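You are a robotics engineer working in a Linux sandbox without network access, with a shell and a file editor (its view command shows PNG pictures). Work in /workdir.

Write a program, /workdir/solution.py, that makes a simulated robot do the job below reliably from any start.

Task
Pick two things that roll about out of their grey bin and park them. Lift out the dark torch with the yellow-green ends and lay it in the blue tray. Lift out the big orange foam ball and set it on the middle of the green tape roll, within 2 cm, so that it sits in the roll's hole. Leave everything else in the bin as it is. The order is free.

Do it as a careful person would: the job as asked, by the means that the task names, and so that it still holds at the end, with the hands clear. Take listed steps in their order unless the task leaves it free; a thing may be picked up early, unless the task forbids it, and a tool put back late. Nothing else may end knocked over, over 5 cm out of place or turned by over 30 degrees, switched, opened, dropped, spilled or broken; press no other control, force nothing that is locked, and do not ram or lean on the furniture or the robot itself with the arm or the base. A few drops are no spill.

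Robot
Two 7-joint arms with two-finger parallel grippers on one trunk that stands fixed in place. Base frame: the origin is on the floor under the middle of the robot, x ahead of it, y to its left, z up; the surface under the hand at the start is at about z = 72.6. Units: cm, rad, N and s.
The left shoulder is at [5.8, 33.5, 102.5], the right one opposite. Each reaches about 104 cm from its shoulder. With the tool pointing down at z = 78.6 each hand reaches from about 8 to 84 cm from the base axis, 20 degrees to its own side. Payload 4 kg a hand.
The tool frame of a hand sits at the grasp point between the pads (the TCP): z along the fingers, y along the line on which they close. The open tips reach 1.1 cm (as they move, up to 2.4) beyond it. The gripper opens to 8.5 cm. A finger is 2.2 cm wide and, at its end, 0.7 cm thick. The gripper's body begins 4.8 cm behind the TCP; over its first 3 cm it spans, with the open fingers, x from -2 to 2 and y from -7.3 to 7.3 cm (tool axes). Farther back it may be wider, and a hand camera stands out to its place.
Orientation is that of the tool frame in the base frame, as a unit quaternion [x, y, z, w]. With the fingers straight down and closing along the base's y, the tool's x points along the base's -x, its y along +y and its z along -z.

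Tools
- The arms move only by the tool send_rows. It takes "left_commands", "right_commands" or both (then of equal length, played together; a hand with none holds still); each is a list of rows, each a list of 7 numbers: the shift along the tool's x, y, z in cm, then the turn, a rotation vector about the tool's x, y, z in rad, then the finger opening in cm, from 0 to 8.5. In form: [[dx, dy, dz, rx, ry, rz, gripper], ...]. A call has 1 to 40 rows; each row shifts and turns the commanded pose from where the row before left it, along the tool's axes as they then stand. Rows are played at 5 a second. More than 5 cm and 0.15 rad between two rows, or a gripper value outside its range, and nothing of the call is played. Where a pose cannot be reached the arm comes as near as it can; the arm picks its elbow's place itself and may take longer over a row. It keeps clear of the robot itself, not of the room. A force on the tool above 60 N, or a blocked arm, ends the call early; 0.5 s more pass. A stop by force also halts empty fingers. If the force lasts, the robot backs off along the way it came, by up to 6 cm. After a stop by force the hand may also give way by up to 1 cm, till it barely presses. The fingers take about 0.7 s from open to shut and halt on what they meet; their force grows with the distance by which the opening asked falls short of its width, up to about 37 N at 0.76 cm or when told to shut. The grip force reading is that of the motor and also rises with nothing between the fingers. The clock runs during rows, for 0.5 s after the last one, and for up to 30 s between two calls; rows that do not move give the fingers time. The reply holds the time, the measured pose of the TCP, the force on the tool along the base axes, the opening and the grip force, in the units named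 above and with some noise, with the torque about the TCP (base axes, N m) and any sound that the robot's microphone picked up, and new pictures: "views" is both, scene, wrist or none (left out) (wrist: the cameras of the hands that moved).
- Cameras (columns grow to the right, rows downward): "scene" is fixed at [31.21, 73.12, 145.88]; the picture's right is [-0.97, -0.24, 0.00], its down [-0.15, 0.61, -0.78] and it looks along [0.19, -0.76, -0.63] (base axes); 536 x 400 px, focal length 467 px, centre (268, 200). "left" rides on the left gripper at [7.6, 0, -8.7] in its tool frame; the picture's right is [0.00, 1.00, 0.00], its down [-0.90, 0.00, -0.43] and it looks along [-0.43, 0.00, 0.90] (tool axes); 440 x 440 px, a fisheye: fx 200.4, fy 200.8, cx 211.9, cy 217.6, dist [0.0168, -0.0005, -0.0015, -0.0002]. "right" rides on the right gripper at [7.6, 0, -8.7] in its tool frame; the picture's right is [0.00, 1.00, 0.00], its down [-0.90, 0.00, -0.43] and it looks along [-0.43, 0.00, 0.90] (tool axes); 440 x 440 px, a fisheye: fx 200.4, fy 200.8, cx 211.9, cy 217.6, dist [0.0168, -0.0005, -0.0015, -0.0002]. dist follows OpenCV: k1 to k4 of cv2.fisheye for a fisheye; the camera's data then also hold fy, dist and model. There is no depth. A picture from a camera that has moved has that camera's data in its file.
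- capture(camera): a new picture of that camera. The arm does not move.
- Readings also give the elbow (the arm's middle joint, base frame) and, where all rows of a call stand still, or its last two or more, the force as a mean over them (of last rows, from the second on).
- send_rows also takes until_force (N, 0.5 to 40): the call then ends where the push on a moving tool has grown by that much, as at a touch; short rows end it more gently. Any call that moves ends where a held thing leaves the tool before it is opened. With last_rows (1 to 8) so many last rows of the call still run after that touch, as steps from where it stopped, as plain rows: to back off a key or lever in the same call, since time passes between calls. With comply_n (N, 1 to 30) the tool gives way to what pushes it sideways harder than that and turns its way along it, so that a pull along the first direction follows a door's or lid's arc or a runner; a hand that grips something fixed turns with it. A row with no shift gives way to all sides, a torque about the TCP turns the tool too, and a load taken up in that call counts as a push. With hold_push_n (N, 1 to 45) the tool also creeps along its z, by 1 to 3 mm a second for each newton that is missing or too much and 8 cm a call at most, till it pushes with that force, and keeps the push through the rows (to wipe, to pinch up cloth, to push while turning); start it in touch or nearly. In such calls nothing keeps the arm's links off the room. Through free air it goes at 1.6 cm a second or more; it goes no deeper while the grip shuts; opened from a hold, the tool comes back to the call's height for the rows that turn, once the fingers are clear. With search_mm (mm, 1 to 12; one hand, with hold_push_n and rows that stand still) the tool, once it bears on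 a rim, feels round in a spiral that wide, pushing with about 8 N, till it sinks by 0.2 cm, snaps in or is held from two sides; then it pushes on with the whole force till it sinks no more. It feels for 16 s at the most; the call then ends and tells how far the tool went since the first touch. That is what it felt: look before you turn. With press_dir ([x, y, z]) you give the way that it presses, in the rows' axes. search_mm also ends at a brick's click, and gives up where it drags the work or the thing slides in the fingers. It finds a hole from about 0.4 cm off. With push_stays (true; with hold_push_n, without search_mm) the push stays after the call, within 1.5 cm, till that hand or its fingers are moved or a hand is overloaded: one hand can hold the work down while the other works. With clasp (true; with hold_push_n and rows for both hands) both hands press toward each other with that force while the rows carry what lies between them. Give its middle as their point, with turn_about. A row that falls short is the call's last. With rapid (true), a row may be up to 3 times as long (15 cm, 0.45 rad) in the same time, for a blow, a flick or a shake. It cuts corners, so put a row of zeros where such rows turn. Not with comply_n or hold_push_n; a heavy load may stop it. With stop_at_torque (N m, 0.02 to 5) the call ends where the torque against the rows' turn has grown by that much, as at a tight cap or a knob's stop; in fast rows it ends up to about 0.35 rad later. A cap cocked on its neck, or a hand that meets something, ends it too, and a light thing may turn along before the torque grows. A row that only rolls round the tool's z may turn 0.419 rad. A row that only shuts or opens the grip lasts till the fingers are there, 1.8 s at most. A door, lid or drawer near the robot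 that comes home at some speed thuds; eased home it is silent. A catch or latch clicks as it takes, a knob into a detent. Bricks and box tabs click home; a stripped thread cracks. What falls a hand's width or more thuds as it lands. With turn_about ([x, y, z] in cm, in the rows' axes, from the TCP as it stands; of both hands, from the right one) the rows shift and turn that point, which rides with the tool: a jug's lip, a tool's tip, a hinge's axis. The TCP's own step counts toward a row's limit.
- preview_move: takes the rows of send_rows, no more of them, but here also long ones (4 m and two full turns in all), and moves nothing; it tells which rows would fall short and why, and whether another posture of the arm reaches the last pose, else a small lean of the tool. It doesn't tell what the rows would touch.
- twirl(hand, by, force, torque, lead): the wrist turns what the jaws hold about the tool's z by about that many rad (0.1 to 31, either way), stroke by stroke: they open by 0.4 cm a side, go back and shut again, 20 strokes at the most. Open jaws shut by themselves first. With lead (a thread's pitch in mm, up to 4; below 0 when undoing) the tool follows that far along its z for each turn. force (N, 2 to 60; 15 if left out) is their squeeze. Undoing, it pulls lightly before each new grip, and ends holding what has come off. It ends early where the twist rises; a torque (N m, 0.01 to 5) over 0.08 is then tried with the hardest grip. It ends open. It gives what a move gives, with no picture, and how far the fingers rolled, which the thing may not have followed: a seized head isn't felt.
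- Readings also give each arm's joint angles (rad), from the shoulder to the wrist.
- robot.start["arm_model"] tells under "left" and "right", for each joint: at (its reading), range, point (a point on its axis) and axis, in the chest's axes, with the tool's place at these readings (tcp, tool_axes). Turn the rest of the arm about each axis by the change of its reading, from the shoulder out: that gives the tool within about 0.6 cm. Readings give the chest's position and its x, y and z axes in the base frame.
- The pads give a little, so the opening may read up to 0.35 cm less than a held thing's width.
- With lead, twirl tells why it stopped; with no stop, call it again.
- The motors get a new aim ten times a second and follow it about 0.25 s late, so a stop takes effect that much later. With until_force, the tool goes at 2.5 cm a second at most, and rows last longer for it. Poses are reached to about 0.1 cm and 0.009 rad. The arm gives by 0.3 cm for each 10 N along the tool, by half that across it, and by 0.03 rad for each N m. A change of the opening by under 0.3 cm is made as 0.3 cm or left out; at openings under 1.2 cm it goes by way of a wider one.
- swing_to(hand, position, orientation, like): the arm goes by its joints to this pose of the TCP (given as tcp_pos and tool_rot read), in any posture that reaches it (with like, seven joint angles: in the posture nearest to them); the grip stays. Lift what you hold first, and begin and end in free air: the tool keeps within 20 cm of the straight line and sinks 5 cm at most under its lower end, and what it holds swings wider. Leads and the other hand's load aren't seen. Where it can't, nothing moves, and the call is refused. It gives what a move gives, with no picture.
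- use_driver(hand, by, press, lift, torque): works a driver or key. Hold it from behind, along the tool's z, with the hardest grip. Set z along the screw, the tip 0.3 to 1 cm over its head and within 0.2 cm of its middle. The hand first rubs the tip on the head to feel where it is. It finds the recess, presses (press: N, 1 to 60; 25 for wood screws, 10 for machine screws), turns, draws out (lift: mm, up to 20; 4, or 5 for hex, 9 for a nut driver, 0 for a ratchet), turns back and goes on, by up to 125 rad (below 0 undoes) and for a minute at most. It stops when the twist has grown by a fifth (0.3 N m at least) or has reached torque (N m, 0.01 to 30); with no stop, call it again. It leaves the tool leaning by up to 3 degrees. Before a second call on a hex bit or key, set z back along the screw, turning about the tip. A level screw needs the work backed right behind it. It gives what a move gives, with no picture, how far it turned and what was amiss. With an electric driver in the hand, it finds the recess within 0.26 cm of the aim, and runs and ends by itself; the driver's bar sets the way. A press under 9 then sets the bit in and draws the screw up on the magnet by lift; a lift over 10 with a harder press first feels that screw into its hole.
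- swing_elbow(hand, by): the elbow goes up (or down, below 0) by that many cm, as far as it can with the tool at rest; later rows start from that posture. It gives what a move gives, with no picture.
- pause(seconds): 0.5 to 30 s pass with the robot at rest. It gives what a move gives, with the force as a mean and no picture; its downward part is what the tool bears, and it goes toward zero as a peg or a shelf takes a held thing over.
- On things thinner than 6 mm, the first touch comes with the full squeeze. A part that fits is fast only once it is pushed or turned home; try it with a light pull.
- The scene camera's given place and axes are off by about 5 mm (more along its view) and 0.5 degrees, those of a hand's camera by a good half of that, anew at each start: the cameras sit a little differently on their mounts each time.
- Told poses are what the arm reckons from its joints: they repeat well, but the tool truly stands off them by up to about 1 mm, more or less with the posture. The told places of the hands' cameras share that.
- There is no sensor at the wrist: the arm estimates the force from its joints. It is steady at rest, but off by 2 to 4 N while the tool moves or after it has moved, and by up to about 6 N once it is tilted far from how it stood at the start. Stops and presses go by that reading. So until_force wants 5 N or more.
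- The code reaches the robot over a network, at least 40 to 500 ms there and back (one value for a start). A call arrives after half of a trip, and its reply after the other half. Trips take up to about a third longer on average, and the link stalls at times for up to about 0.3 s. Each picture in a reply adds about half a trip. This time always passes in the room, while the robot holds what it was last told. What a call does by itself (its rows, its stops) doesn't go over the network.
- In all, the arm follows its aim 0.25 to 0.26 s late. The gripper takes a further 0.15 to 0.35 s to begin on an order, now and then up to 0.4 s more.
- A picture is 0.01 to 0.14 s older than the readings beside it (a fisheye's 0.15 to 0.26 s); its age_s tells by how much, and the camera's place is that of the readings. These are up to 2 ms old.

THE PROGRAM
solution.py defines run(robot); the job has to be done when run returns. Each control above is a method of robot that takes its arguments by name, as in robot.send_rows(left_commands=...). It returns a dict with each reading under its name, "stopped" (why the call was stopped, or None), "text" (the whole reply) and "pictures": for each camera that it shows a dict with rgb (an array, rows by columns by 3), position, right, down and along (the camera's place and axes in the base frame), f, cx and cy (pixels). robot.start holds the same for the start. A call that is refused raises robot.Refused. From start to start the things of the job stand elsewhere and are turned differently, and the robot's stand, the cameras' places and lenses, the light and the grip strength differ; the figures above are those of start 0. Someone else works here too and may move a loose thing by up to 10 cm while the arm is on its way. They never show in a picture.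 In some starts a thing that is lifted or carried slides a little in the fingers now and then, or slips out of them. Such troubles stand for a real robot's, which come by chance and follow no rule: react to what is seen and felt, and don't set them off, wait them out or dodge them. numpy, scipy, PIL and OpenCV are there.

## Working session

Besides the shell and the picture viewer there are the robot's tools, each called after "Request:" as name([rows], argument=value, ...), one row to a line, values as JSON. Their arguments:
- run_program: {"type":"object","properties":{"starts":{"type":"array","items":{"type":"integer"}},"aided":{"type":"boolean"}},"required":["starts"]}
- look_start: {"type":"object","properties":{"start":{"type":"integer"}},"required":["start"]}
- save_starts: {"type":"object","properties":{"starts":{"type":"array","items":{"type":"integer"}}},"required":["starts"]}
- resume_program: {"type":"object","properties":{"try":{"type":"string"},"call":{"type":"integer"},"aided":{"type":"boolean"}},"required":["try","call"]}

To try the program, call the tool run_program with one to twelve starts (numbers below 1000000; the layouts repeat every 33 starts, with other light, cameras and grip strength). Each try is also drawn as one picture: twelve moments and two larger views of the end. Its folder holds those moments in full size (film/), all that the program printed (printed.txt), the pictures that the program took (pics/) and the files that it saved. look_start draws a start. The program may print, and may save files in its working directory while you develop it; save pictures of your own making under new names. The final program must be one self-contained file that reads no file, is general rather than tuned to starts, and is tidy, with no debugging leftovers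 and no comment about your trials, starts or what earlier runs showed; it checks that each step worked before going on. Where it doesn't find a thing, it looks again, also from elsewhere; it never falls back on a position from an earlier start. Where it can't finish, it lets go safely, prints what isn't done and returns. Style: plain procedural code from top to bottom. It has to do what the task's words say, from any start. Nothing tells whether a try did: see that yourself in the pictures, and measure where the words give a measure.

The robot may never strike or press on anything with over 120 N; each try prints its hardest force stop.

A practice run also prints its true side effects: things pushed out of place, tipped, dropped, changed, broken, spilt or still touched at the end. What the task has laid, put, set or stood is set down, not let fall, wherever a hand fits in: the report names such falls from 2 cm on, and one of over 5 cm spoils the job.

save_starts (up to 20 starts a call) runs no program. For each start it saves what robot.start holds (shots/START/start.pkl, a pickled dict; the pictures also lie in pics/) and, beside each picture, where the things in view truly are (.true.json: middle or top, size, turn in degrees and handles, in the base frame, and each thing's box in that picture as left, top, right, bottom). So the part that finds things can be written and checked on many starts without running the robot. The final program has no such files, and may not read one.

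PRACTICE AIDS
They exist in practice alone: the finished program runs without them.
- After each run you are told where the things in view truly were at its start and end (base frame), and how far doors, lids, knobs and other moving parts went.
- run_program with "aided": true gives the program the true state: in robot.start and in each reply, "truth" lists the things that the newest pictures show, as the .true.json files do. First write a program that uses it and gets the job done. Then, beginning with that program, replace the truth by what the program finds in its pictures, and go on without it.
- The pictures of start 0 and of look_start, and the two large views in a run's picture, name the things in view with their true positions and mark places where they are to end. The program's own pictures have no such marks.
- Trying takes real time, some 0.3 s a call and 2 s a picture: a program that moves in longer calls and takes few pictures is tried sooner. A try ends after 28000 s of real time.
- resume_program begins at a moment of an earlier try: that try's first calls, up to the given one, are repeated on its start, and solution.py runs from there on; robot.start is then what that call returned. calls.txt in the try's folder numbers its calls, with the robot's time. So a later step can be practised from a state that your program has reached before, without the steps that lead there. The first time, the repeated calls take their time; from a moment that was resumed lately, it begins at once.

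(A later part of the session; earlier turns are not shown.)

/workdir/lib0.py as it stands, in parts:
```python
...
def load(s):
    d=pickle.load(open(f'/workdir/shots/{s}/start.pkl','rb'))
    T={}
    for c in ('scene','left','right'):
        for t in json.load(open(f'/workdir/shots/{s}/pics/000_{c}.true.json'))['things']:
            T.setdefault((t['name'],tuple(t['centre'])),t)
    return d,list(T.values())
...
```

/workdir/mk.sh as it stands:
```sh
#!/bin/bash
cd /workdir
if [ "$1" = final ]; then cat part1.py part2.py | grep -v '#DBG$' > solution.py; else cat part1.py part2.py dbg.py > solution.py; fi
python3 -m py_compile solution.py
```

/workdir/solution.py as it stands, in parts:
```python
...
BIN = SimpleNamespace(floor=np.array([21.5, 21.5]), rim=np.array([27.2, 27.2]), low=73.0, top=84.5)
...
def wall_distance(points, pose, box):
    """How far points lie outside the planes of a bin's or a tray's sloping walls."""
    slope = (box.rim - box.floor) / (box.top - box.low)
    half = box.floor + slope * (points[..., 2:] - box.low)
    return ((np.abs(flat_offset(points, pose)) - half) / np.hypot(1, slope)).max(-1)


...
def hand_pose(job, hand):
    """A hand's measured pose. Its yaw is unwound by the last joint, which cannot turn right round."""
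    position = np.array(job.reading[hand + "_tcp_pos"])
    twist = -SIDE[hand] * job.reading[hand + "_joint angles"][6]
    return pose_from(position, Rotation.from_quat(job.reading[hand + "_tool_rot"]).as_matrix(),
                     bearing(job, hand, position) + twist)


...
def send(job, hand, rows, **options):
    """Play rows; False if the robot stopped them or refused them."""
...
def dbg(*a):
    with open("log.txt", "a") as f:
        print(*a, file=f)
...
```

Request:
run_program(starts=[33,35,37,39,41,42,43,45,47,49,51,55], aided=true)

```text
start 33: the program ran to its end; ended at 151 s after 78 calls; force stops 0; side effects: none; picture: runs/011_start33/film.png
truly, at the start (base frame, cm): torch middle [70.7, 18.0, 75.3], turned -4.0 degrees; sorting tray middle [34.3, 12.3, 74.0], turned -105.0 degrees; big foam ball middle [83.9, -18.1, 76.3], turned -6.0 degrees; insulating tape middle [42.6, -9.7, 72.9], turned -45.0 degrees; pill bottle lid middle [58.3, 9.5, 77.7], turned 110.0 degrees; toy block middle [58.4, 18.2, 74.5], turned -62.0 degrees; pill bottle middle [58.3, 9.5, 75.5], turned 110.0 degrees; stacking cup middle [62.0, -13.0, 75.1], turned -90.0 degrees; torch button middle [72.8, 17.2, 77.3], slid to -0.0 (shut 0.0, open 0.2); long toy block middle [72.5, -14.5, 74.5], turned -75.0 degrees; sleeved eraser middle [66.5, -1.5, 73.6], turned -40.0 degrees; long toy block middle [58.0, -49.0, 73.5], turned -65.0 degrees; marker cap middle [78.9, -7.2, 73.9], turned 158.0 degrees; small eraser middle [83.4, 20.3, 73.7], turned -86.0 degrees
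truly, at the end (base frame, cm): torch middle [34.2, 12.4, 74.7], turned -25.0 degrees; sorting tray middle [34.3, 12.3, 74.0], turned -105.0 degrees; big foam ball middle [42.6, -9.7, 76.7], turned -82.0 degrees; insulating tape middle [42.6, -9.7, 72.9], turned -45.0 degrees; clip box middle [55.5, -57.2, 73.3], turned -10.0 degrees; long toy block middle [58.0, -49.0, 73.5], turned -65.0 degrees; kitchen scale tare button middle [56.4, -77.0, 73.9], slid to -0.0 (shut 0.0, open 0.2); kitchen scale middle [65.0, -71.5, 72.9], turned -90.0 degrees
truly, parts that move: torch button slides from 0 (shut) to 2 (open) mm: -0 at the start, -0 to -0 on the way, -0 at the end; kitchen scale tare button slides from 0 (shut) to 2 (open) mm: -0 at the start, -0 to -0 on the way, -0 at the end; tape measure tab slides from 0 (shut) to 110 (open) mm: -0 at the start, -0 to -0 on the way, -0 at the end; peg jaw turns from 0 (shut) to 22 (open) degrees: -0 at the start, -0 to -0 on the way, -0 at the end
Done: the torch rests at the tray.
Done: the ball rests at the roll.

start 35: the program ran to its end; ended at 139 s after 78 calls; force stops 0; side effects: none; picture: runs/011_start35/film.png
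truly, at the start (base frame, cm): torch middle [70.7, 23.0, 75.3], turned -4.0 degrees; sorting tray middle [37.5, 15.7, 74.0], turned 11.0 degrees; big foam ball middle [89.2, -9.9, 76.3], turned 153.0 degrees; insulating tape middle [37.2, -19.4, 72.9], turned -43.0 degrees; stacking cup middle [62.0, -8.0, 75.1], turned -90.0 degrees; long toy block middle [72.5, -9.5, 74.5], turned -75.0 degrees; long toy block middle [58.0, -44.0, 73.5], turned -65.0 degrees; sleeved eraser middle [66.5, 3.5, 73.6], turned -40.0 degrees; eraser middle [61.2, 92.4, 73.8], turned -10.0 degrees; felt pen cap middle [57.7, 97.3, 73.7], turned 172.0 degrees; pill bottle lid middle [58.3, 14.5, 77.7], turned 110.0 degrees; marker cap middle [78.9, -2.2, 73.9], turned 158.0 degrees; clip box middle [55.5, -52.2, 73.3], turned -10.0 degrees
truly, at the end (base frame, cm): torch middle [37.4, 15.9, 74.7], turned -69.0 degrees; sorting tray middle [37.5, 15.7, 74.0], turned 11.0 degrees; big foam ball middle [37.1, -19.3, 76.7], turned 174.0 degrees; insulating tape middle [37.1, -19.3, 72.9], turned -43.0 degrees; clip box middle [55.5, -52.2, 73.3], turned -10.0 degrees; long toy block middle [58.0, -44.0, 73.5], turned -65.0 degrees; kitchen scale tare button middle [56.4, -72.0, 73.9], slid to -0.0 (shut 0.0, open 0.2); kitchen scale middle [65.0, -66.5, 72.9], turned -90.0 degrees
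truly, parts that move: kitchen scale tare button slides from 0 (shut) to 2 (open) mm: -0 at the start, -0 to -0 on the way, -0 at the end; torch button slides from 0 (shut) to 2 (open) mm: -0 at the start, -0 to -0 on the way, -0 at the end; tape measure tab slides from 0 (shut) to 110 (open) mm: -0 at the start, -0 to -0 on the way, -0 at the end; peg jaw turns from 0 (shut) to 22 (open) degrees: -0 at the start, -0 to -0 on the way, -0 at the end
Done: the torch rests at the tray.
Done: the ball rests at the roll.

start 37: the program ran to its end; ended at 161 s after 78 calls; force stops 0; side effects: none; picture: runs/011_start37/film.png
truly, at the start (base frame, cm): torch middle [65.7, 18.0, 75.3], turned -4.0 degrees; sorting tray middle [32.5, 29.0, 74.0], turned 90.0 degrees; big foam ball middle [82.8, -17.2, 76.3], turned 31.0 degrees; insulating tape middle [27.6, -34.5, 72.9], turned 180.0 degrees; pill bottle lid middle [53.3, 9.5, 77.7], turned 110.0 degrees; toy block middle [53.4, 18.2, 74.5], turned -62.0 degrees; pill bottle middle [53.3, 9.5, 75.5], turned 110.0 degrees; stacking cup middle [57.0, -13.0, 75.1], turned -90.0 degrees; long toy block middle [67.5, -14.5, 74.5], turned -75.0 degrees; sleeved eraser middle [61.5, -1.5, 73.6], turned -40.0 degrees; small eraser middle [78.4, 20.3, 73.7], turned -86.0 degrees; small pale toy block middle [81.7, 20.1, 74.3], turned -82.0 degrees; tape measure middle [81.6, 11.9, 74.9], turned -10.0 degrees; long toy block middle [53.0, -49.0, 73.5], turned -65.0 degrees; marker cap middle [73.9, -7.2, 73.9], turned 158.0 degrees; marker middle [75.9, -2.5, 73.7], turned 158.0 degrees
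truly, at the end (base frame, cm): torch middle [32.2, 29.0, 74.7], turned 41.0 degrees; sorting tray middle [32.5, 29.0, 74.0], turned 90.0 degrees; big foam ball middle [27.6, -34.2, 76.7], turned -57.0 degrees; insulating tape middle [27.6, -34.2, 72.9], turned 180.0 degrees; clip box middle [50.5, -57.2, 73.3], turned -10.0 degrees; long toy block middle [53.0, -49.0, 73.5], turned -65.0 degrees; torch button middle [34.2, 30.0, 76.7], slid to -0.0 (shut 0.0, open 0.2); kitchen scale tare button middle [51.4, -77.0, 73.9], slid to -0.0 (shut 0.0, open 0.2); kitchen scale middle [60.0, -71.5, 72.9], turned -90.0 degrees; checker board middle [67.5, -50.0, 72.5], turned -86.0 degrees
truly, parts that move: kitchen scale tare button slides from 0 (shut) to 2 (open) mm: -0 at the start, -0 to -0 on the way, -0 at the end; torch button slides from 0 (shut) to 2 (open) mm: -0 at the start, -0 to -0 on the way, -0 at the end; tape measure tab slides from 0 (shut) to 110 (open) mm: -0 at the start, -0 to -0 on the way, -0 at the end; peg jaw turns from 0 (shut) to 22 (open) degrees: -0 at the start, -0 to -0 on the way, -0 at the end
Done: the torch rests at the tray.
Done: the ball rests at the roll.

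start 39: the program ran to its end; ended at 136 s after 78 calls; force stops 0; side effects: none; picture: runs/011_start39/film.png
truly, at the start (base frame, cm): torch middle [65.7, 23.0, 75.3], turned -4.0 degrees; sorting tray middle [32.7, 13.0, 74.0], turned 106.0 degrees; big foam ball middle [75.6, -12.3, 76.3], turned 29.0 degrees; insulating tape middle [28.8, -24.2, 72.9], turned 109.0 degrees; pill bottle lid middle [53.3, 14.5, 77.7], turned 110.0 degrees; pill bottle middle [53.3, 14.5, 75.5], turned 110.0 degrees; toy block middle [53.4, 23.2, 74.5], turned -62.0 degrees; long toy block middle [53.0, -44.0, 73.5], turned -65.0 degrees; torch button middle [67.8, 22.2, 77.3], slid to -0.0 (shut 0.0, open 0.2); stacking cup middle [57.0, -8.0, 75.1], turned -90.0 degrees; checker board middle [67.5, -45.0, 72.5], turned -86.0 degrees; long toy block middle [67.5, -9.5, 74.5], turned -75.0 degrees; clip box middle [50.5, -52.2, 73.3], turned -10.0 degrees; sleeved eraser middle [61.5, 3.5, 73.6], turned -40.0 degrees; small eraser middle [78.4, 25.3, 73.7], turned -86.0 degrees; tape measure middle [81.5, 16.9, 74.9], turned -10.0 degrees
truly, at the end (base frame, cm): torch middle [32.8, 12.6, 74.7], turned 36.0 degrees; sorting tray middle [32.7, 13.0, 74.0], turned 106.0 degrees; big foam ball middle [28.8, -24.2, 76.7], turned -68.0 degrees; insulating tape middle [28.8, -24.2, 72.9], turned 109.0 degrees; clip box middle [50.5, -52.2, 73.3], turned -10.0 degrees; long toy block middle [53.0, -44.0, 73.5], turned -65.0 degrees; kitchen scale tare button middle [51.4, -72.0, 73.9], slid to -0.0 (shut 0.0, open 0.2); kitchen scale middle [60.0, -66.5, 72.9], turned -90.0 degrees; checker board middle [67.5, -45.0, 72.5], turned -86.0 degrees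; toy block middle [53.4, 23.2, 74.5], turned -62.0 degrees
truly, parts that move: torch button slides from 0 (shut) to 2 (open) mm: -0 at the start, -0 to -0 on the way, -0 at the end; kitchen scale tare button slides from 0 (shut) to 2 (open) mm: -0 at the start, -0 to -0 on the way, -0 at the end; tape measure tab slides from 0 (shut) to 110 (open) mm: -0 at the start, -0 to -0 on the way, -0 at the end; peg jaw turns from 0 (shut) to 22 (open) degrees: -0 at the start, -0 to -0 on the way, -0 at the end
Done: the torch rests at the tray.
Done: the ball rests at the roll.

start 41: the program ran to its end; ended at 154 s after 78 calls; force stops 0; side effects: none; picture: runs/011_start41/film.png
truly, at the start (base frame, cm): torch middle [65.7, 18.0, 75.3], turned -4.0 degrees; sorting tray middle [30.6, 6.9, 74.0], turned -21.0 degrees; big foam ball middle [75.9, -16.4, 76.3], turned 108.0 degrees; insulating tape middle [37.4, -22.9, 72.9], turned -105.0 degrees; pill bottle lid middle [53.3, 9.5, 77.7], turned 110.0 degrees; pill bottle middle [53.3, 9.5, 75.5], turned 110.0 degrees; toy block middle [53.4, 18.2, 74.5], turned -62.0 degrees; stacking cup middle [57.0, -13.0, 75.1], turned -90.0 degrees; long toy block middle [53.0, -49.0, 73.5], turned -65.0 degrees; long toy block middle [67.5, -14.5, 74.5], turned -75.0 degrees; sleeved eraser middle [61.5, -1.5, 73.6], turned -40.0 degrees; clip box middle [50.5, -57.2, 73.3], turned -10.0 degrees; checker board middle [67.5, -50.0, 72.5], turned -86.0 degrees
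truly, at the end (base frame, cm): torch middle [30.3, 7.5, 74.7], turned -92.0 degrees; sorting tray middle [30.6, 6.8, 74.0], turned -21.0 degrees; big foam ball middle [37.4, -22.9, 76.7], turned -177.0 degrees; insulating tape middle [37.4, -22.9, 72.9], turned -105.0 degrees; clip box middle [50.5, -57.2, 73.3], turned -10.0 degrees; long toy block middle [53.0, -49.0, 73.5], turned -65.0 degrees; kitchen scale tare button middle [51.4, -77.0, 73.9], slid to -0.0 (shut 0.0, open 0.2); kitchen scale middle [60.0, -71.5, 72.9], turned -90.0 degrees; checker board middle [67.5, -50.0, 72.5], turned -86.0 degrees
truly, parts that move: kitchen scale tare button slides from 0 (shut) to 2 (open) mm: -0 at the start, -0 to -0 on the way, -0 at the end; torch button slides from 0 (shut) to 2 (open) mm: -0 at the start, -0 to -0 on the way, -0 at the end; tape measure tab slides from 0 (shut) to 110 (open) mm: -0 at the start, -0 to -0 on the way, -0 at the end; peg jaw turns from 0 (shut) to 22 (open) degrees: -0 at the start, -0 to -0 on the way, -0 at the end
Done: the torch rests at the tray.
Done: the ball rests at the roll.

start 42: the program ran to its end; ended at 128 s after 78 calls; force stops 0; side effects: none; picture: runs/011_start42/film.png
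truly, at the start (base frame, cm): torch middle [70.7, 23.0, 75.3], turned -4.0 degrees; sorting tray middle [34.3, 18.8, 74.0], turned 70.0 degrees; big foam ball middle [92.0, -11.8, 76.3], turned -141.0 degrees; insulating tape middle [42.6, -10.7, 72.9], turned 119.0 degrees; pill bottle lid middle [58.3, 14.5, 77.7], turned 110.0 degrees; toy block middle [58.4, 23.2, 74.5], turned -62.0 degrees; pill bottle middle [58.3, 14.5, 75.5], turned 110.0 degrees; stacking cup middle [62.0, -8.0, 75.1], turned -90.0 degrees; long toy block middle [72.5, -9.5, 74.5], turned -75.0 degrees; sleeved eraser middle [66.5, 3.5, 73.6], turned -40.0 degrees; marker cap middle [78.9, -2.2, 73.9], turned 158.0 degrees; long toy block middle [58.0, -44.0, 73.5], turned -65.0 degrees; marker middle [80.9, 2.5, 73.7], turned 158.0 degrees; small eraser middle [83.4, 25.3, 73.7], turned -86.0 degrees
truly, at the end (base frame, cm): torch middle [34.3, 18.9, 74.7], turned -20.0 degrees; sorting tray middle [34.3, 18.8, 74.0], turned 70.0 degrees; big foam ball middle [42.6, -10.6, 76.7], turned -130.0 degrees; insulating tape middle [42.6, -10.6, 72.9], turned 119.0 degrees; clip box middle [55.5, -52.2, 73.3], turned -10.0 degrees; long toy block middle [58.0, -44.0, 73.5], turned -65.0 degrees; kitchen scale tare button middle [56.4, -72.0, 73.9], slid to -0.0 (shut 0.0, open 0.2); kitchen scale middle [65.0, -66.5, 72.9], turned -90.0 degrees
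truly, parts that move: kitchen scale tare button slides from 0 (shut) to 2 (open) mm: -0 at the start, -0 to -0 on the way, -0 at the end; torch button slides from 0 (shut) to 2 (open) mm: -0 at the start, -0 to -0 on the way, -0 at the end; tape measure tab slides from 0 (shut) to 110 (open) mm: -0 at the start, -0 to -0 on the way, -0 at the end; peg jaw turns from 0 (shut) to 22 (open) degrees: -0 at the start, -0 to -0 on the way, -0 at the end; SCAN button slides from 0 (shut) to 2 (open) mm: -0 at the start, -0 to -0 on the way, -0 at the end
Done: the torch rests at the tray.
Done: the ball rests at the roll.

start 43: the program ran to its end; ended at 131 s after 78 calls; force stops 0; side effects: none; picture: runs/011_start43/film.png
truly, at the start (base frame, cm): torch middle [65.7, 18.0, 75.3], turned -4.0 degrees; sorting tray middle [31.1, 36.8, 74.0], turned -7.0 degrees; big foam ball middle [83.6, -15.1, 76.3], turned 132.0 degrees; insulating tape middle [34.4, 4.8, 72.9], turned 7.0 degrees; stacking cup middle [57.0, -13.0, 75.1], turned -90.0 degrees; long toy block middle [67.5, -14.5, 74.5], turned -75.0 degrees; sleeved eraser middle [61.5, -1.5, 73.6], turned -40.0 degrees; pill bottle lid middle [53.3, 9.5, 77.7], turned 110.0 degrees; pill bottle middle [53.3, 9.5, 75.5], turned 110.0 degrees; marker cap middle [73.9, -7.2, 73.9], turned 158.0 degrees; toy block middle [53.4, 18.2, 74.5], turned -62.0 degrees; torch button middle [67.8, 17.2, 77.3], slid to -0.0 (shut 0.0, open 0.2); marker middle [75.9, -2.5, 73.7], turned 158.0 degrees; small eraser middle [78.4, 20.3, 73.7], turned -86.0 degrees; small pale toy block middle [81.7, 20.1, 74.3], turned -82.0 degrees; peg jaw middle [85.3, 1.8, 73.4], turned to -0.0 degrees (shut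 0.0, open 22.0)
truly, at the end (base frame, cm): torch middle [30.9, 36.7, 74.7], turned 64.0 degrees; sorting tray middle [31.1, 36.8, 74.0], turned -7.0 degrees; big foam ball middle [34.4, 4.7, 76.7], turned 156.0 degrees; insulating tape middle [34.4, 4.7, 72.9], turned 7.0 degrees; torch button middle [32.4, 38.4, 76.7], slid to -0.0 (shut 0.0, open 0.2); clip box middle [50.5, -57.2, 73.3], turned -10.0 degrees; long toy block middle [53.0, -49.0, 73.5], turned -65.0 degrees; kitchen scale tare button middle [51.4, -77.0, 73.9], slid to -0.0 (shut 0.0, open 0.2); kitchen scale middle [60.0, -71.5, 72.9], turned -90.0 degrees; checker board middle [67.5, -50.0, 72.5], turned -86.0 degrees
truly, parts that move: torch button slides from 0 (shut) to 2 (open) mm: -0 at the start, -0 to -0 on the way, -0 at the end; peg jaw turns from 0 (shut) to 22 (open) degrees: -0 at the start, -0 to -0 on the way, -0 at the end; kitchen scale tare button slides from 0 (shut) to 2 (open) mm: -0 at the start, -0 to -0 on the way, -0 at the end; tape measure tab slides from 0 (shut) to 110 (open) mm: -0 at the start, -0 to -0 on the way, -0 at the end
Done: the torch rests at the tray.
Done: the ball rests at the roll.

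start 45: the program ran to its end; ended at 130 s after 78 calls; force stops 0; side effects: none; picture: runs/011_start45/film.png
truly, at the start (base frame, cm): torch middle [65.7, 18.0, 75.3], turned -4.0 degrees; sorting tray middle [31.5, 28.3, 74.0], turned 83.0 degrees; big foam ball middle [81.7, -15.5, 76.3], turned -63.0 degrees; insulating tape middle [38.8, -7.8, 72.9], turned 75.0 degrees; toy block middle [53.4, 18.2, 74.5], turned -62.0 degrees; pill bottle lid middle [53.3, 9.5, 77.7], turned 110.0 degrees; pill bottle middle [53.3, 9.5, 75.5], turned 110.0 degrees; stacking cup middle [57.0, -13.0, 75.1], turned -90.0 degrees; sleeved eraser middle [61.5, -1.5, 73.6], turned -40.0 degrees; long toy block middle [67.5, -14.5, 74.5], turned -75.0 degrees; small eraser middle [78.4, 20.3, 73.7], turned -86.0 degrees; marker cap middle [73.9, -7.2, 73.9], turned 158.0 degrees
truly, at the end (base frame, cm): torch middle [31.3, 28.4, 74.7], turned 34.0 degrees; sorting tray middle [31.5, 28.3, 74.0], turned 83.0 degrees; big foam ball middle [38.8, -7.7, 76.7], turned -95.0 degrees; insulating tape middle [38.8, -7.7, 72.9], turned 75.0 degrees; clip box middle [50.5, -57.2, 73.3], turned -10.0 degrees; long toy block middle [53.0, -49.0, 73.5], turned -65.0 degrees; torch button middle [33.4, 29.1, 76.7], slid to -0.0 (shut 0.0, open 0.2); kitchen scale tare button middle [51.4, -77.0, 73.9], slid to -0.0 (shut 0.0, open 0.2); kitchen scale middle [60.0, -71.5, 72.9], turned -90.0 degrees; checker board middle [67.5, -50.0, 72.5], turned -86.0 degrees
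truly, parts that move: kitchen scale tare button slides from 0 (shut) to 2 (open) mm: -0 at the start, -0 to -0 on the way, -0 at the end; torch button slides from 0 (shut) to 2 (open) mm: -0 at the start, -0 to -0 on the way, -0 at the end; tape measure tab slides from 0 (shut) to 110 (open) mm: -0 at the start, -0 to -0 on the way, -0 at the end; peg jaw turns from 0 (shut) to 22 (open) degrees: -0 at the start, -0 to -0 on the way, -0 at the end
Done: the torch rests at the tray.
Done: the ball rests at the roll.

start 47: the program ran to its end; ended at 128 s after 78 calls; force stops 0; side effects: none; picture: runs/011_start47/film.png
truly, at the start (base frame, cm): torch middle [65.7, 23.0, 75.3], turned -4.0 degrees; sorting tray middle [34.1, 12.1, 74.0], turned -12.0 degrees; big foam ball middle [86.2, -11.4, 76.3], turned -81.0 degrees; insulating tape middle [42.5, -28.8, 72.9], turned -151.0 degrees; pill bottle lid middle [53.3, 14.5, 77.7], turned 110.0 degrees; stacking cup middle [57.0, -8.0, 75.1], turned -90.0 degrees; pill bottle middle [53.3, 14.5, 75.5], turned 110.0 degrees; long toy block middle [67.5, -9.5, 74.5], turned -75.0 degrees; toy block middle [53.4, 23.2, 74.5], turned -62.0 degrees; long toy block middle [53.0, -44.0, 73.5], turned -65.0 degrees; sleeved eraser middle [61.5, 3.5, 73.6], turned -40.0 degrees; checker board middle [67.5, -45.0, 72.5], turned -86.0 degrees; clip box middle [50.5, -52.2, 73.3], turned -10.0 degrees; marker cap middle [73.9, -2.2, 73.9], turned 158.0 degrees
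truly, at the end (base frame, cm): torch middle [33.9, 12.2, 74.7], turned -72.0 degrees; sorting tray middle [34.1, 12.1, 74.0], turned -12.0 degrees; big foam ball middle [42.5, -29.0, 76.7], turned -72.0 degrees; insulating tape middle [42.5, -29.0, 72.9], turned -150.0 degrees; clip box middle [50.5, -52.2, 73.3], turned -10.0 degrees; long toy block middle [53.0, -44.0, 73.5], turned -65.0 degrees; kitchen scale tare button middle [51.4, -72.0, 73.9], slid to -0.0 (shut 0.0, open 0.2); kitchen scale middle [60.0, -66.5, 72.9], turned -90.0 degrees; checker board middle [67.5, -45.0, 72.5], turned -86.0 degrees; toy block middle [53.4, 23.2, 74.5], turned -62.0 degrees
truly, parts that move: kitchen scale tare button slides from 0 (shut) to 2 (open) mm: -0 at the start, -0 to -0 on the way, -0 at the end; tape measure tab slides from 0 (shut) to 110 (open) mm: -0 at the start, -0 to -0 on the way, -0 at the end; torch button slides from 0 (shut) to 2 (open) mm: -0 at the start, -0 to -0 on the way, -0 at the end; peg jaw turns from 0 (shut) to 22 (open) degrees: -0 at the start, -0 to -0 on the way, -0 at the end
Done: the torch rests at the tray.
Done: the ball rests at the roll.

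start 49: the program ran to its end; ended at 125 s after 78 calls; force stops 0; side effects: none; picture: runs/011_start49/film.png
truly, at the start (base frame, cm): torch middle [65.7, 18.0, 75.3], turned -4.0 degrees; sorting tray middle [32.8, 25.5, 74.0], turned 27.0 degrees; big foam ball middle [80.3, -15.5, 76.3], turned 16.0 degrees; insulating tape middle [40.5, -12.4, 72.9], turned 92.0 degrees; pill bottle lid middle [53.3, 9.5, 77.7], turned 110.0 degrees; toy block middle [53.4, 18.2, 74.5], turned -62.0 degrees; stacking cup middle [57.0, -13.0, 75.1], turned -90.0 degrees; pill bottle middle [53.3, 9.5, 75.5], turned 110.0 degrees; long toy block middle [67.5, -14.5, 74.5], turned -75.0 degrees; sleeved eraser middle [61.5, -1.5, 73.6], turned -40.0 degrees; marker cap middle [73.9, -7.2, 73.9], turned 158.0 degrees; small eraser middle [78.4, 20.3, 73.7], turned -86.0 degrees; long toy block middle [53.0, -49.0, 73.5], turned -65.0 degrees; small pale toy block middle [81.7, 20.1, 74.3], turned -82.0 degrees; marker middle [75.9, -2.5, 73.7], turned 158.0 degrees; tape measure middle [81.6, 11.9, 74.9], turned -10.0 degrees
truly, at the end (base frame, cm): torch middle [32.4, 25.4, 74.7], turned -63.0 degrees; sorting tray middle [32.9, 25.5, 74.0], turned 27.0 degrees; big foam ball middle [40.6, -12.3, 76.7], turned 19.0 degrees; insulating tape middle [40.6, -12.3, 72.9], turned 92.0 degrees; clip box middle [50.5, -57.2, 73.3], turned -10.0 degrees; long toy block middle [53.0, -49.0, 73.5], turned -65.0 degrees; kitchen scale tare button middle [51.4, -77.0, 73.9], slid to -0.0 (shut 0.0, open 0.2); kitchen scale middle [60.0, -71.5, 72.9], turned -90.0 degrees; torch button middle [32.9, 23.2, 76.7], slid to -0.0 (shut 0.0, open 0.2);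 checker board middle [67.5, -50.0, 72.5], turned -86.0 degrees
truly, parts that move: kitchen scale tare button slides from 0 (shut) to 2 (open) mm: -0 at the start, -0 to -0 on the way, -0 at the end; torch button slides from 0 (shut) to 2 (open) mm: -0 at the start, -0 to -0 on the way, -0 at the end; tape measure tab slides from 0 (shut) to 110 (open) mm: -0 at the start, -0 to -0 on the way, -0 at the end; peg jaw turns from 0 (shut) to 22 (open) degrees: -0 at the start, -0 to -0 on the way, -0 at the end
Done: the torch rests at the tray.
Done: the ball rests at the roll.

start 51: the program ran to its end; ended at 127 s after 78 calls; force stops 0; side effects: none; picture: runs/011_start51/film.png
truly, at the start (base frame, cm): torch middle [70.7, 23.0, 75.3], turned -4.0 degrees; sorting tray middle [38.5, 36.0, 74.0], turned -157.0 degrees; big foam ball middle [87.8, -9.8, 76.3], turned -150.0 degrees; insulating tape middle [33.4, -27.1, 72.9], turned 94.0 degrees; toy block middle [58.4, 23.2, 74.5], turned -62.0 degrees; pill bottle lid middle [58.3, 14.5, 77.7], turned 110.0 degrees; stacking cup middle [62.0, -8.0, 75.1], turned -90.0 degrees; pill bottle middle [58.3, 14.5, 75.5], turned 110.0 degrees; long toy block middle [72.5, -9.5, 74.5], turned -75.0 degrees; sleeved eraser middle [66.5, 3.5, 73.6], turned -40.0 degrees; small eraser middle [83.4, 25.3, 73.7], turned -86.0 degrees; marker cap middle [78.9, -2.2, 73.9], turned 158.0 degrees; small pale toy block middle [86.7, 25.1, 74.3], turned -82.0 degrees; long toy block middle [58.0, -44.0, 73.5], turned -65.0 degrees; tape measure middle [86.6, 16.9, 74.9], turned -10.0 degrees; marker middle [80.9, 2.5, 73.7], turned 158.0 degrees
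truly, at the end (base frame, cm): torch middle [38.3, 36.0, 74.7], turned -58.0 degrees; sorting tray middle [38.5, 36.0, 74.0], turned -157.0 degrees; big foam ball middle [33.4, -27.0, 76.7], turned -162.0 degrees; insulating tape middle [33.4, -27.0, 72.9], turned 94.0 degrees; torch button middle [39.0, 33.8, 76.7], slid to -0.0 (shut 0.0, open 0.2); clip box middle [55.5, -52.2, 73.3], turned -10.0 degrees; long toy block middle [58.0, -44.0, 73.5], turned -65.0 degrees; kitchen scale tare button middle [56.4, -72.0, 73.9], slid to -0.0 (shut 0.0, open 0.2); kitchen scale middle [65.0, -66.5, 72.9], turned -90.0 degrees
truly, parts that move: kitchen scale tare button slides from 0 (shut) to 2 (open) mm: -0 at the start, -0 to -0 on the way, -0 at the end; torch button slides from 0 (shut) to 2 (open) mm: -0 at the start, -0 to -0 on the way, -0 at the end; tape measure tab slides from 0 (shut) to 110 (open) mm: -0 at the start, -0 to -0 on the way, -0 at the end; peg jaw turns from 0 (shut) to 22 (open) degrees: -0 at the start, -0 to -0 on the way, -0 at the end
Done: the torch rests at the tray.
Done: the ball rests at the roll.

start 55: the program ran to its end; ended at 133 s after 78 calls; force stops 0; side effects: none; picture: runs/011_start55/film.png
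truly, at the start (base frame, cm): torch middle [70.7, 18.0, 75.3], turned -4.0 degrees; sorting tray middle [36.4, 26.8, 74.0], turned 135.0 degrees; big foam ball middle [89.0, -14.8, 76.3], turned -91.0 degrees; insulating tape middle [46.5, -32.3, 72.9], turned 106.0 degrees; pill bottle lid middle [58.3, 9.5, 77.7], turned 110.0 degrees; toy block middle [58.4, 18.2, 74.5], turned -62.0 degrees; pill bottle middle [58.3, 9.5, 75.5], turned 110.0 degrees; stacking cup middle [62.0, -13.0, 75.1], turned -90.0 degrees; long toy block middle [72.5, -14.5, 74.5], turned -75.0 degrees; long toy block middle [58.0, -49.0, 73.5], turned -65.0 degrees; sleeved eraser middle [66.5, -1.5, 73.6], turned -40.0 degrees; clip box middle [55.5, -57.2, 73.3], turned -10.0 degrees
truly, at the end (base frame, cm): torch middle [36.5, 26.7, 74.7], turned 35.0 degrees; sorting tray middle [36.4, 26.8, 74.0], turned 135.0 degrees; big foam ball middle [46.5, -32.3, 76.7], turned -60.0 degrees; insulating tape middle [46.5, -32.3, 72.9], turned 106.0 degrees; clip box middle [55.5, -57.2, 73.3], turned -10.0 degrees; long toy block middle [58.0, -49.0, 73.5], turned -65.0 degrees; torch button middle [38.6, 27.5, 76.7], slid to -0.0 (shut 0.0, open 0.2); kitchen scale tare button middle [56.4, -77.0, 73.9], slid to -0.0 (shut 0.0, open 0.2); kitchen scale middle [65.0, -71.5, 72.9], turned -90.0 degrees
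truly, parts that move: kitchen scale tare button slides from 0 (shut) to 2 (open) mm: -0 at the start, -0 to -0 on the way, -0 at the end; tape measure tab slides from 0 (shut) to 110 (open) mm: -0 at the start, -0 to -0 on the way, -0 at the end; torch button slides from 0 (shut) to 2 (open) mm: -0 at the start, -0 to -0 on the way, -0 at the end; peg jaw turns from 0 (shut) to 22 (open) degrees: -0 at the start, -0 to -0 on the way, -0 at the end
Done: the torch rests at the tray.
Done: the ball rests at the roll.
```

```bash
cd /workdir && cat > faults.py <<'EOF'


# ---- practice-only fault injection, to exercise the recovery paths
LAYOUTS = {0: (34.3, 12.3, -105), 2: (37.5, 15.7, 11), 4: (32.5, 29.0, 90), 6: (32.7, 13.0, 106), 8: (30.6, 6.9, -21), 9: (34.3, 18.8, 70),
           10: (31.1, 36.8, -7), 12: (31.5, 28.3, 83), 14: (34.1, 12.1, -12), 16: (32.8, 25.5, 27), 18: (38.5, 36.0, -157), 22: (36.4, 26.8, 135)}
FAULT = SimpleNamespace(layout=None, fired={})
def once(name, times=1):
    FAULT.fired[name] = FAULT.fired.get(name, 0) + 1
    if FAULT.fired[name] <= times:
        dbg("FAULT", FAULT.layout, name)
        return True
    return False
_run, _move, _find, _close_in, _plan_release, _find_bin, _notice = run, move, find, close_in, plan_release, find_bin, notice
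def run(robot):
    t = [t for t in robot.start["truth"] if t["name"] == "sorting tray"][0]
    FAULT.layout = min(LAYOUTS, key=lambda k: np.linalg.norm(np.array(LAYOUTS[k]) - [*t["centre"][:2], t["yaw"]]))
    _run(robot)
def drop(job, hand):
    keep = job.opening[hand]
    send(job, hand, [[0.0] * 6 + [7.5]] * 3 + [[0.0] * 6 + [keep]] * 3)
def move(job, hand, poses, *a, **k):
    r = _move(job, hand, poses, *a, **k)
    L = FAULT.layout
    if job.load and job.load.hand == hand:
        kind, here = job.load.kind, hand_pose(job, hand)
        in_bin = wall_distance(here[:3], job.seen["bin"], BIN) < 0
        if L == 0 and kind == "ball" and once("ball low", 2): drop(job, hand)
        if L == 2 and kind == "ball" and here[2] > 90 and once("ball gate"): drop(job, hand)
        if L == 4 and kind == "ball" and not in_bin and here[2] < 86 and once("ball over roll"): drop(job, hand)
        if L == 6 and kind == "torch" and here[2] > 90 and once("torch gate"): drop(job, hand)
        if L == 8 and kind == "torch" and not in_bin and here[2] < 86 and once("torch over tray"): drop(job, hand)
    return r
SHIFT = {"torch": [3, -8, 0, 0.4, 0], "ball": [-7, 6, 0, 0, 0], "tray": [-4, -9, 0, 0.5, 0], "roll": [-7, 7, 0, 0, 0]}
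def close_in(job, hand, kind, plan):
    L = FAULT.layout
    if L == 9 and once("moved before " + kind):
        job.seen[kind] = job.seen[kind] + SHIFT[kind]
    FAULT.inside = kind
    pose = _close_in(job, hand, kind, plan)
    FAULT.inside = None
    if L == 22 and pose is not None and kind in ("tray", "roll", "ball") and once("moved late " + kind):
        job.seen[kind] = job.seen[kind] + np.array(SHIFT[kind]) * [1, 1, 1, 0, 0] * (0.5 if kind == "tray" else 1)
        pose = pose + np.array([*SHIFT[kind][:3], 0, 0, 0]) * (0.5 if kind == "tray" else 1)
    return pose
def notice(job, view, kind, *a):
    r = _notice(job, view, kind, *a)
    if FAULT.layout == 10 and getattr(FAULT, "inside", None) == kind and once("moved after gate " + kind, 2):
        job.seen[kind] = job.seen[kind] + SHIFT[kind]
    return r
def plan_release(job, hand, goal):
    if (FAULT.layout, goal) in ((14, "tray"), (16, "roll")) and once("no plan", 2):
        return None
    return _plan_release(job, hand, goal)
def find_bin(job, views):
    if FAULT.layout == 18 and once("no bin"):
        return False
    return _find_bin(job, views)
_survey = survey
def survey(job):
    r = _survey(job)
    if FAULT.layout == 12:
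        dbg("FAULT forget all")
        job.seen = {"bin": job.seen["bin"]}
    return r
EOF
./mk.sh && cat faults.py >> solution.py && python3 -m py_compile solution.py && echo ok
```

```text
ok
```

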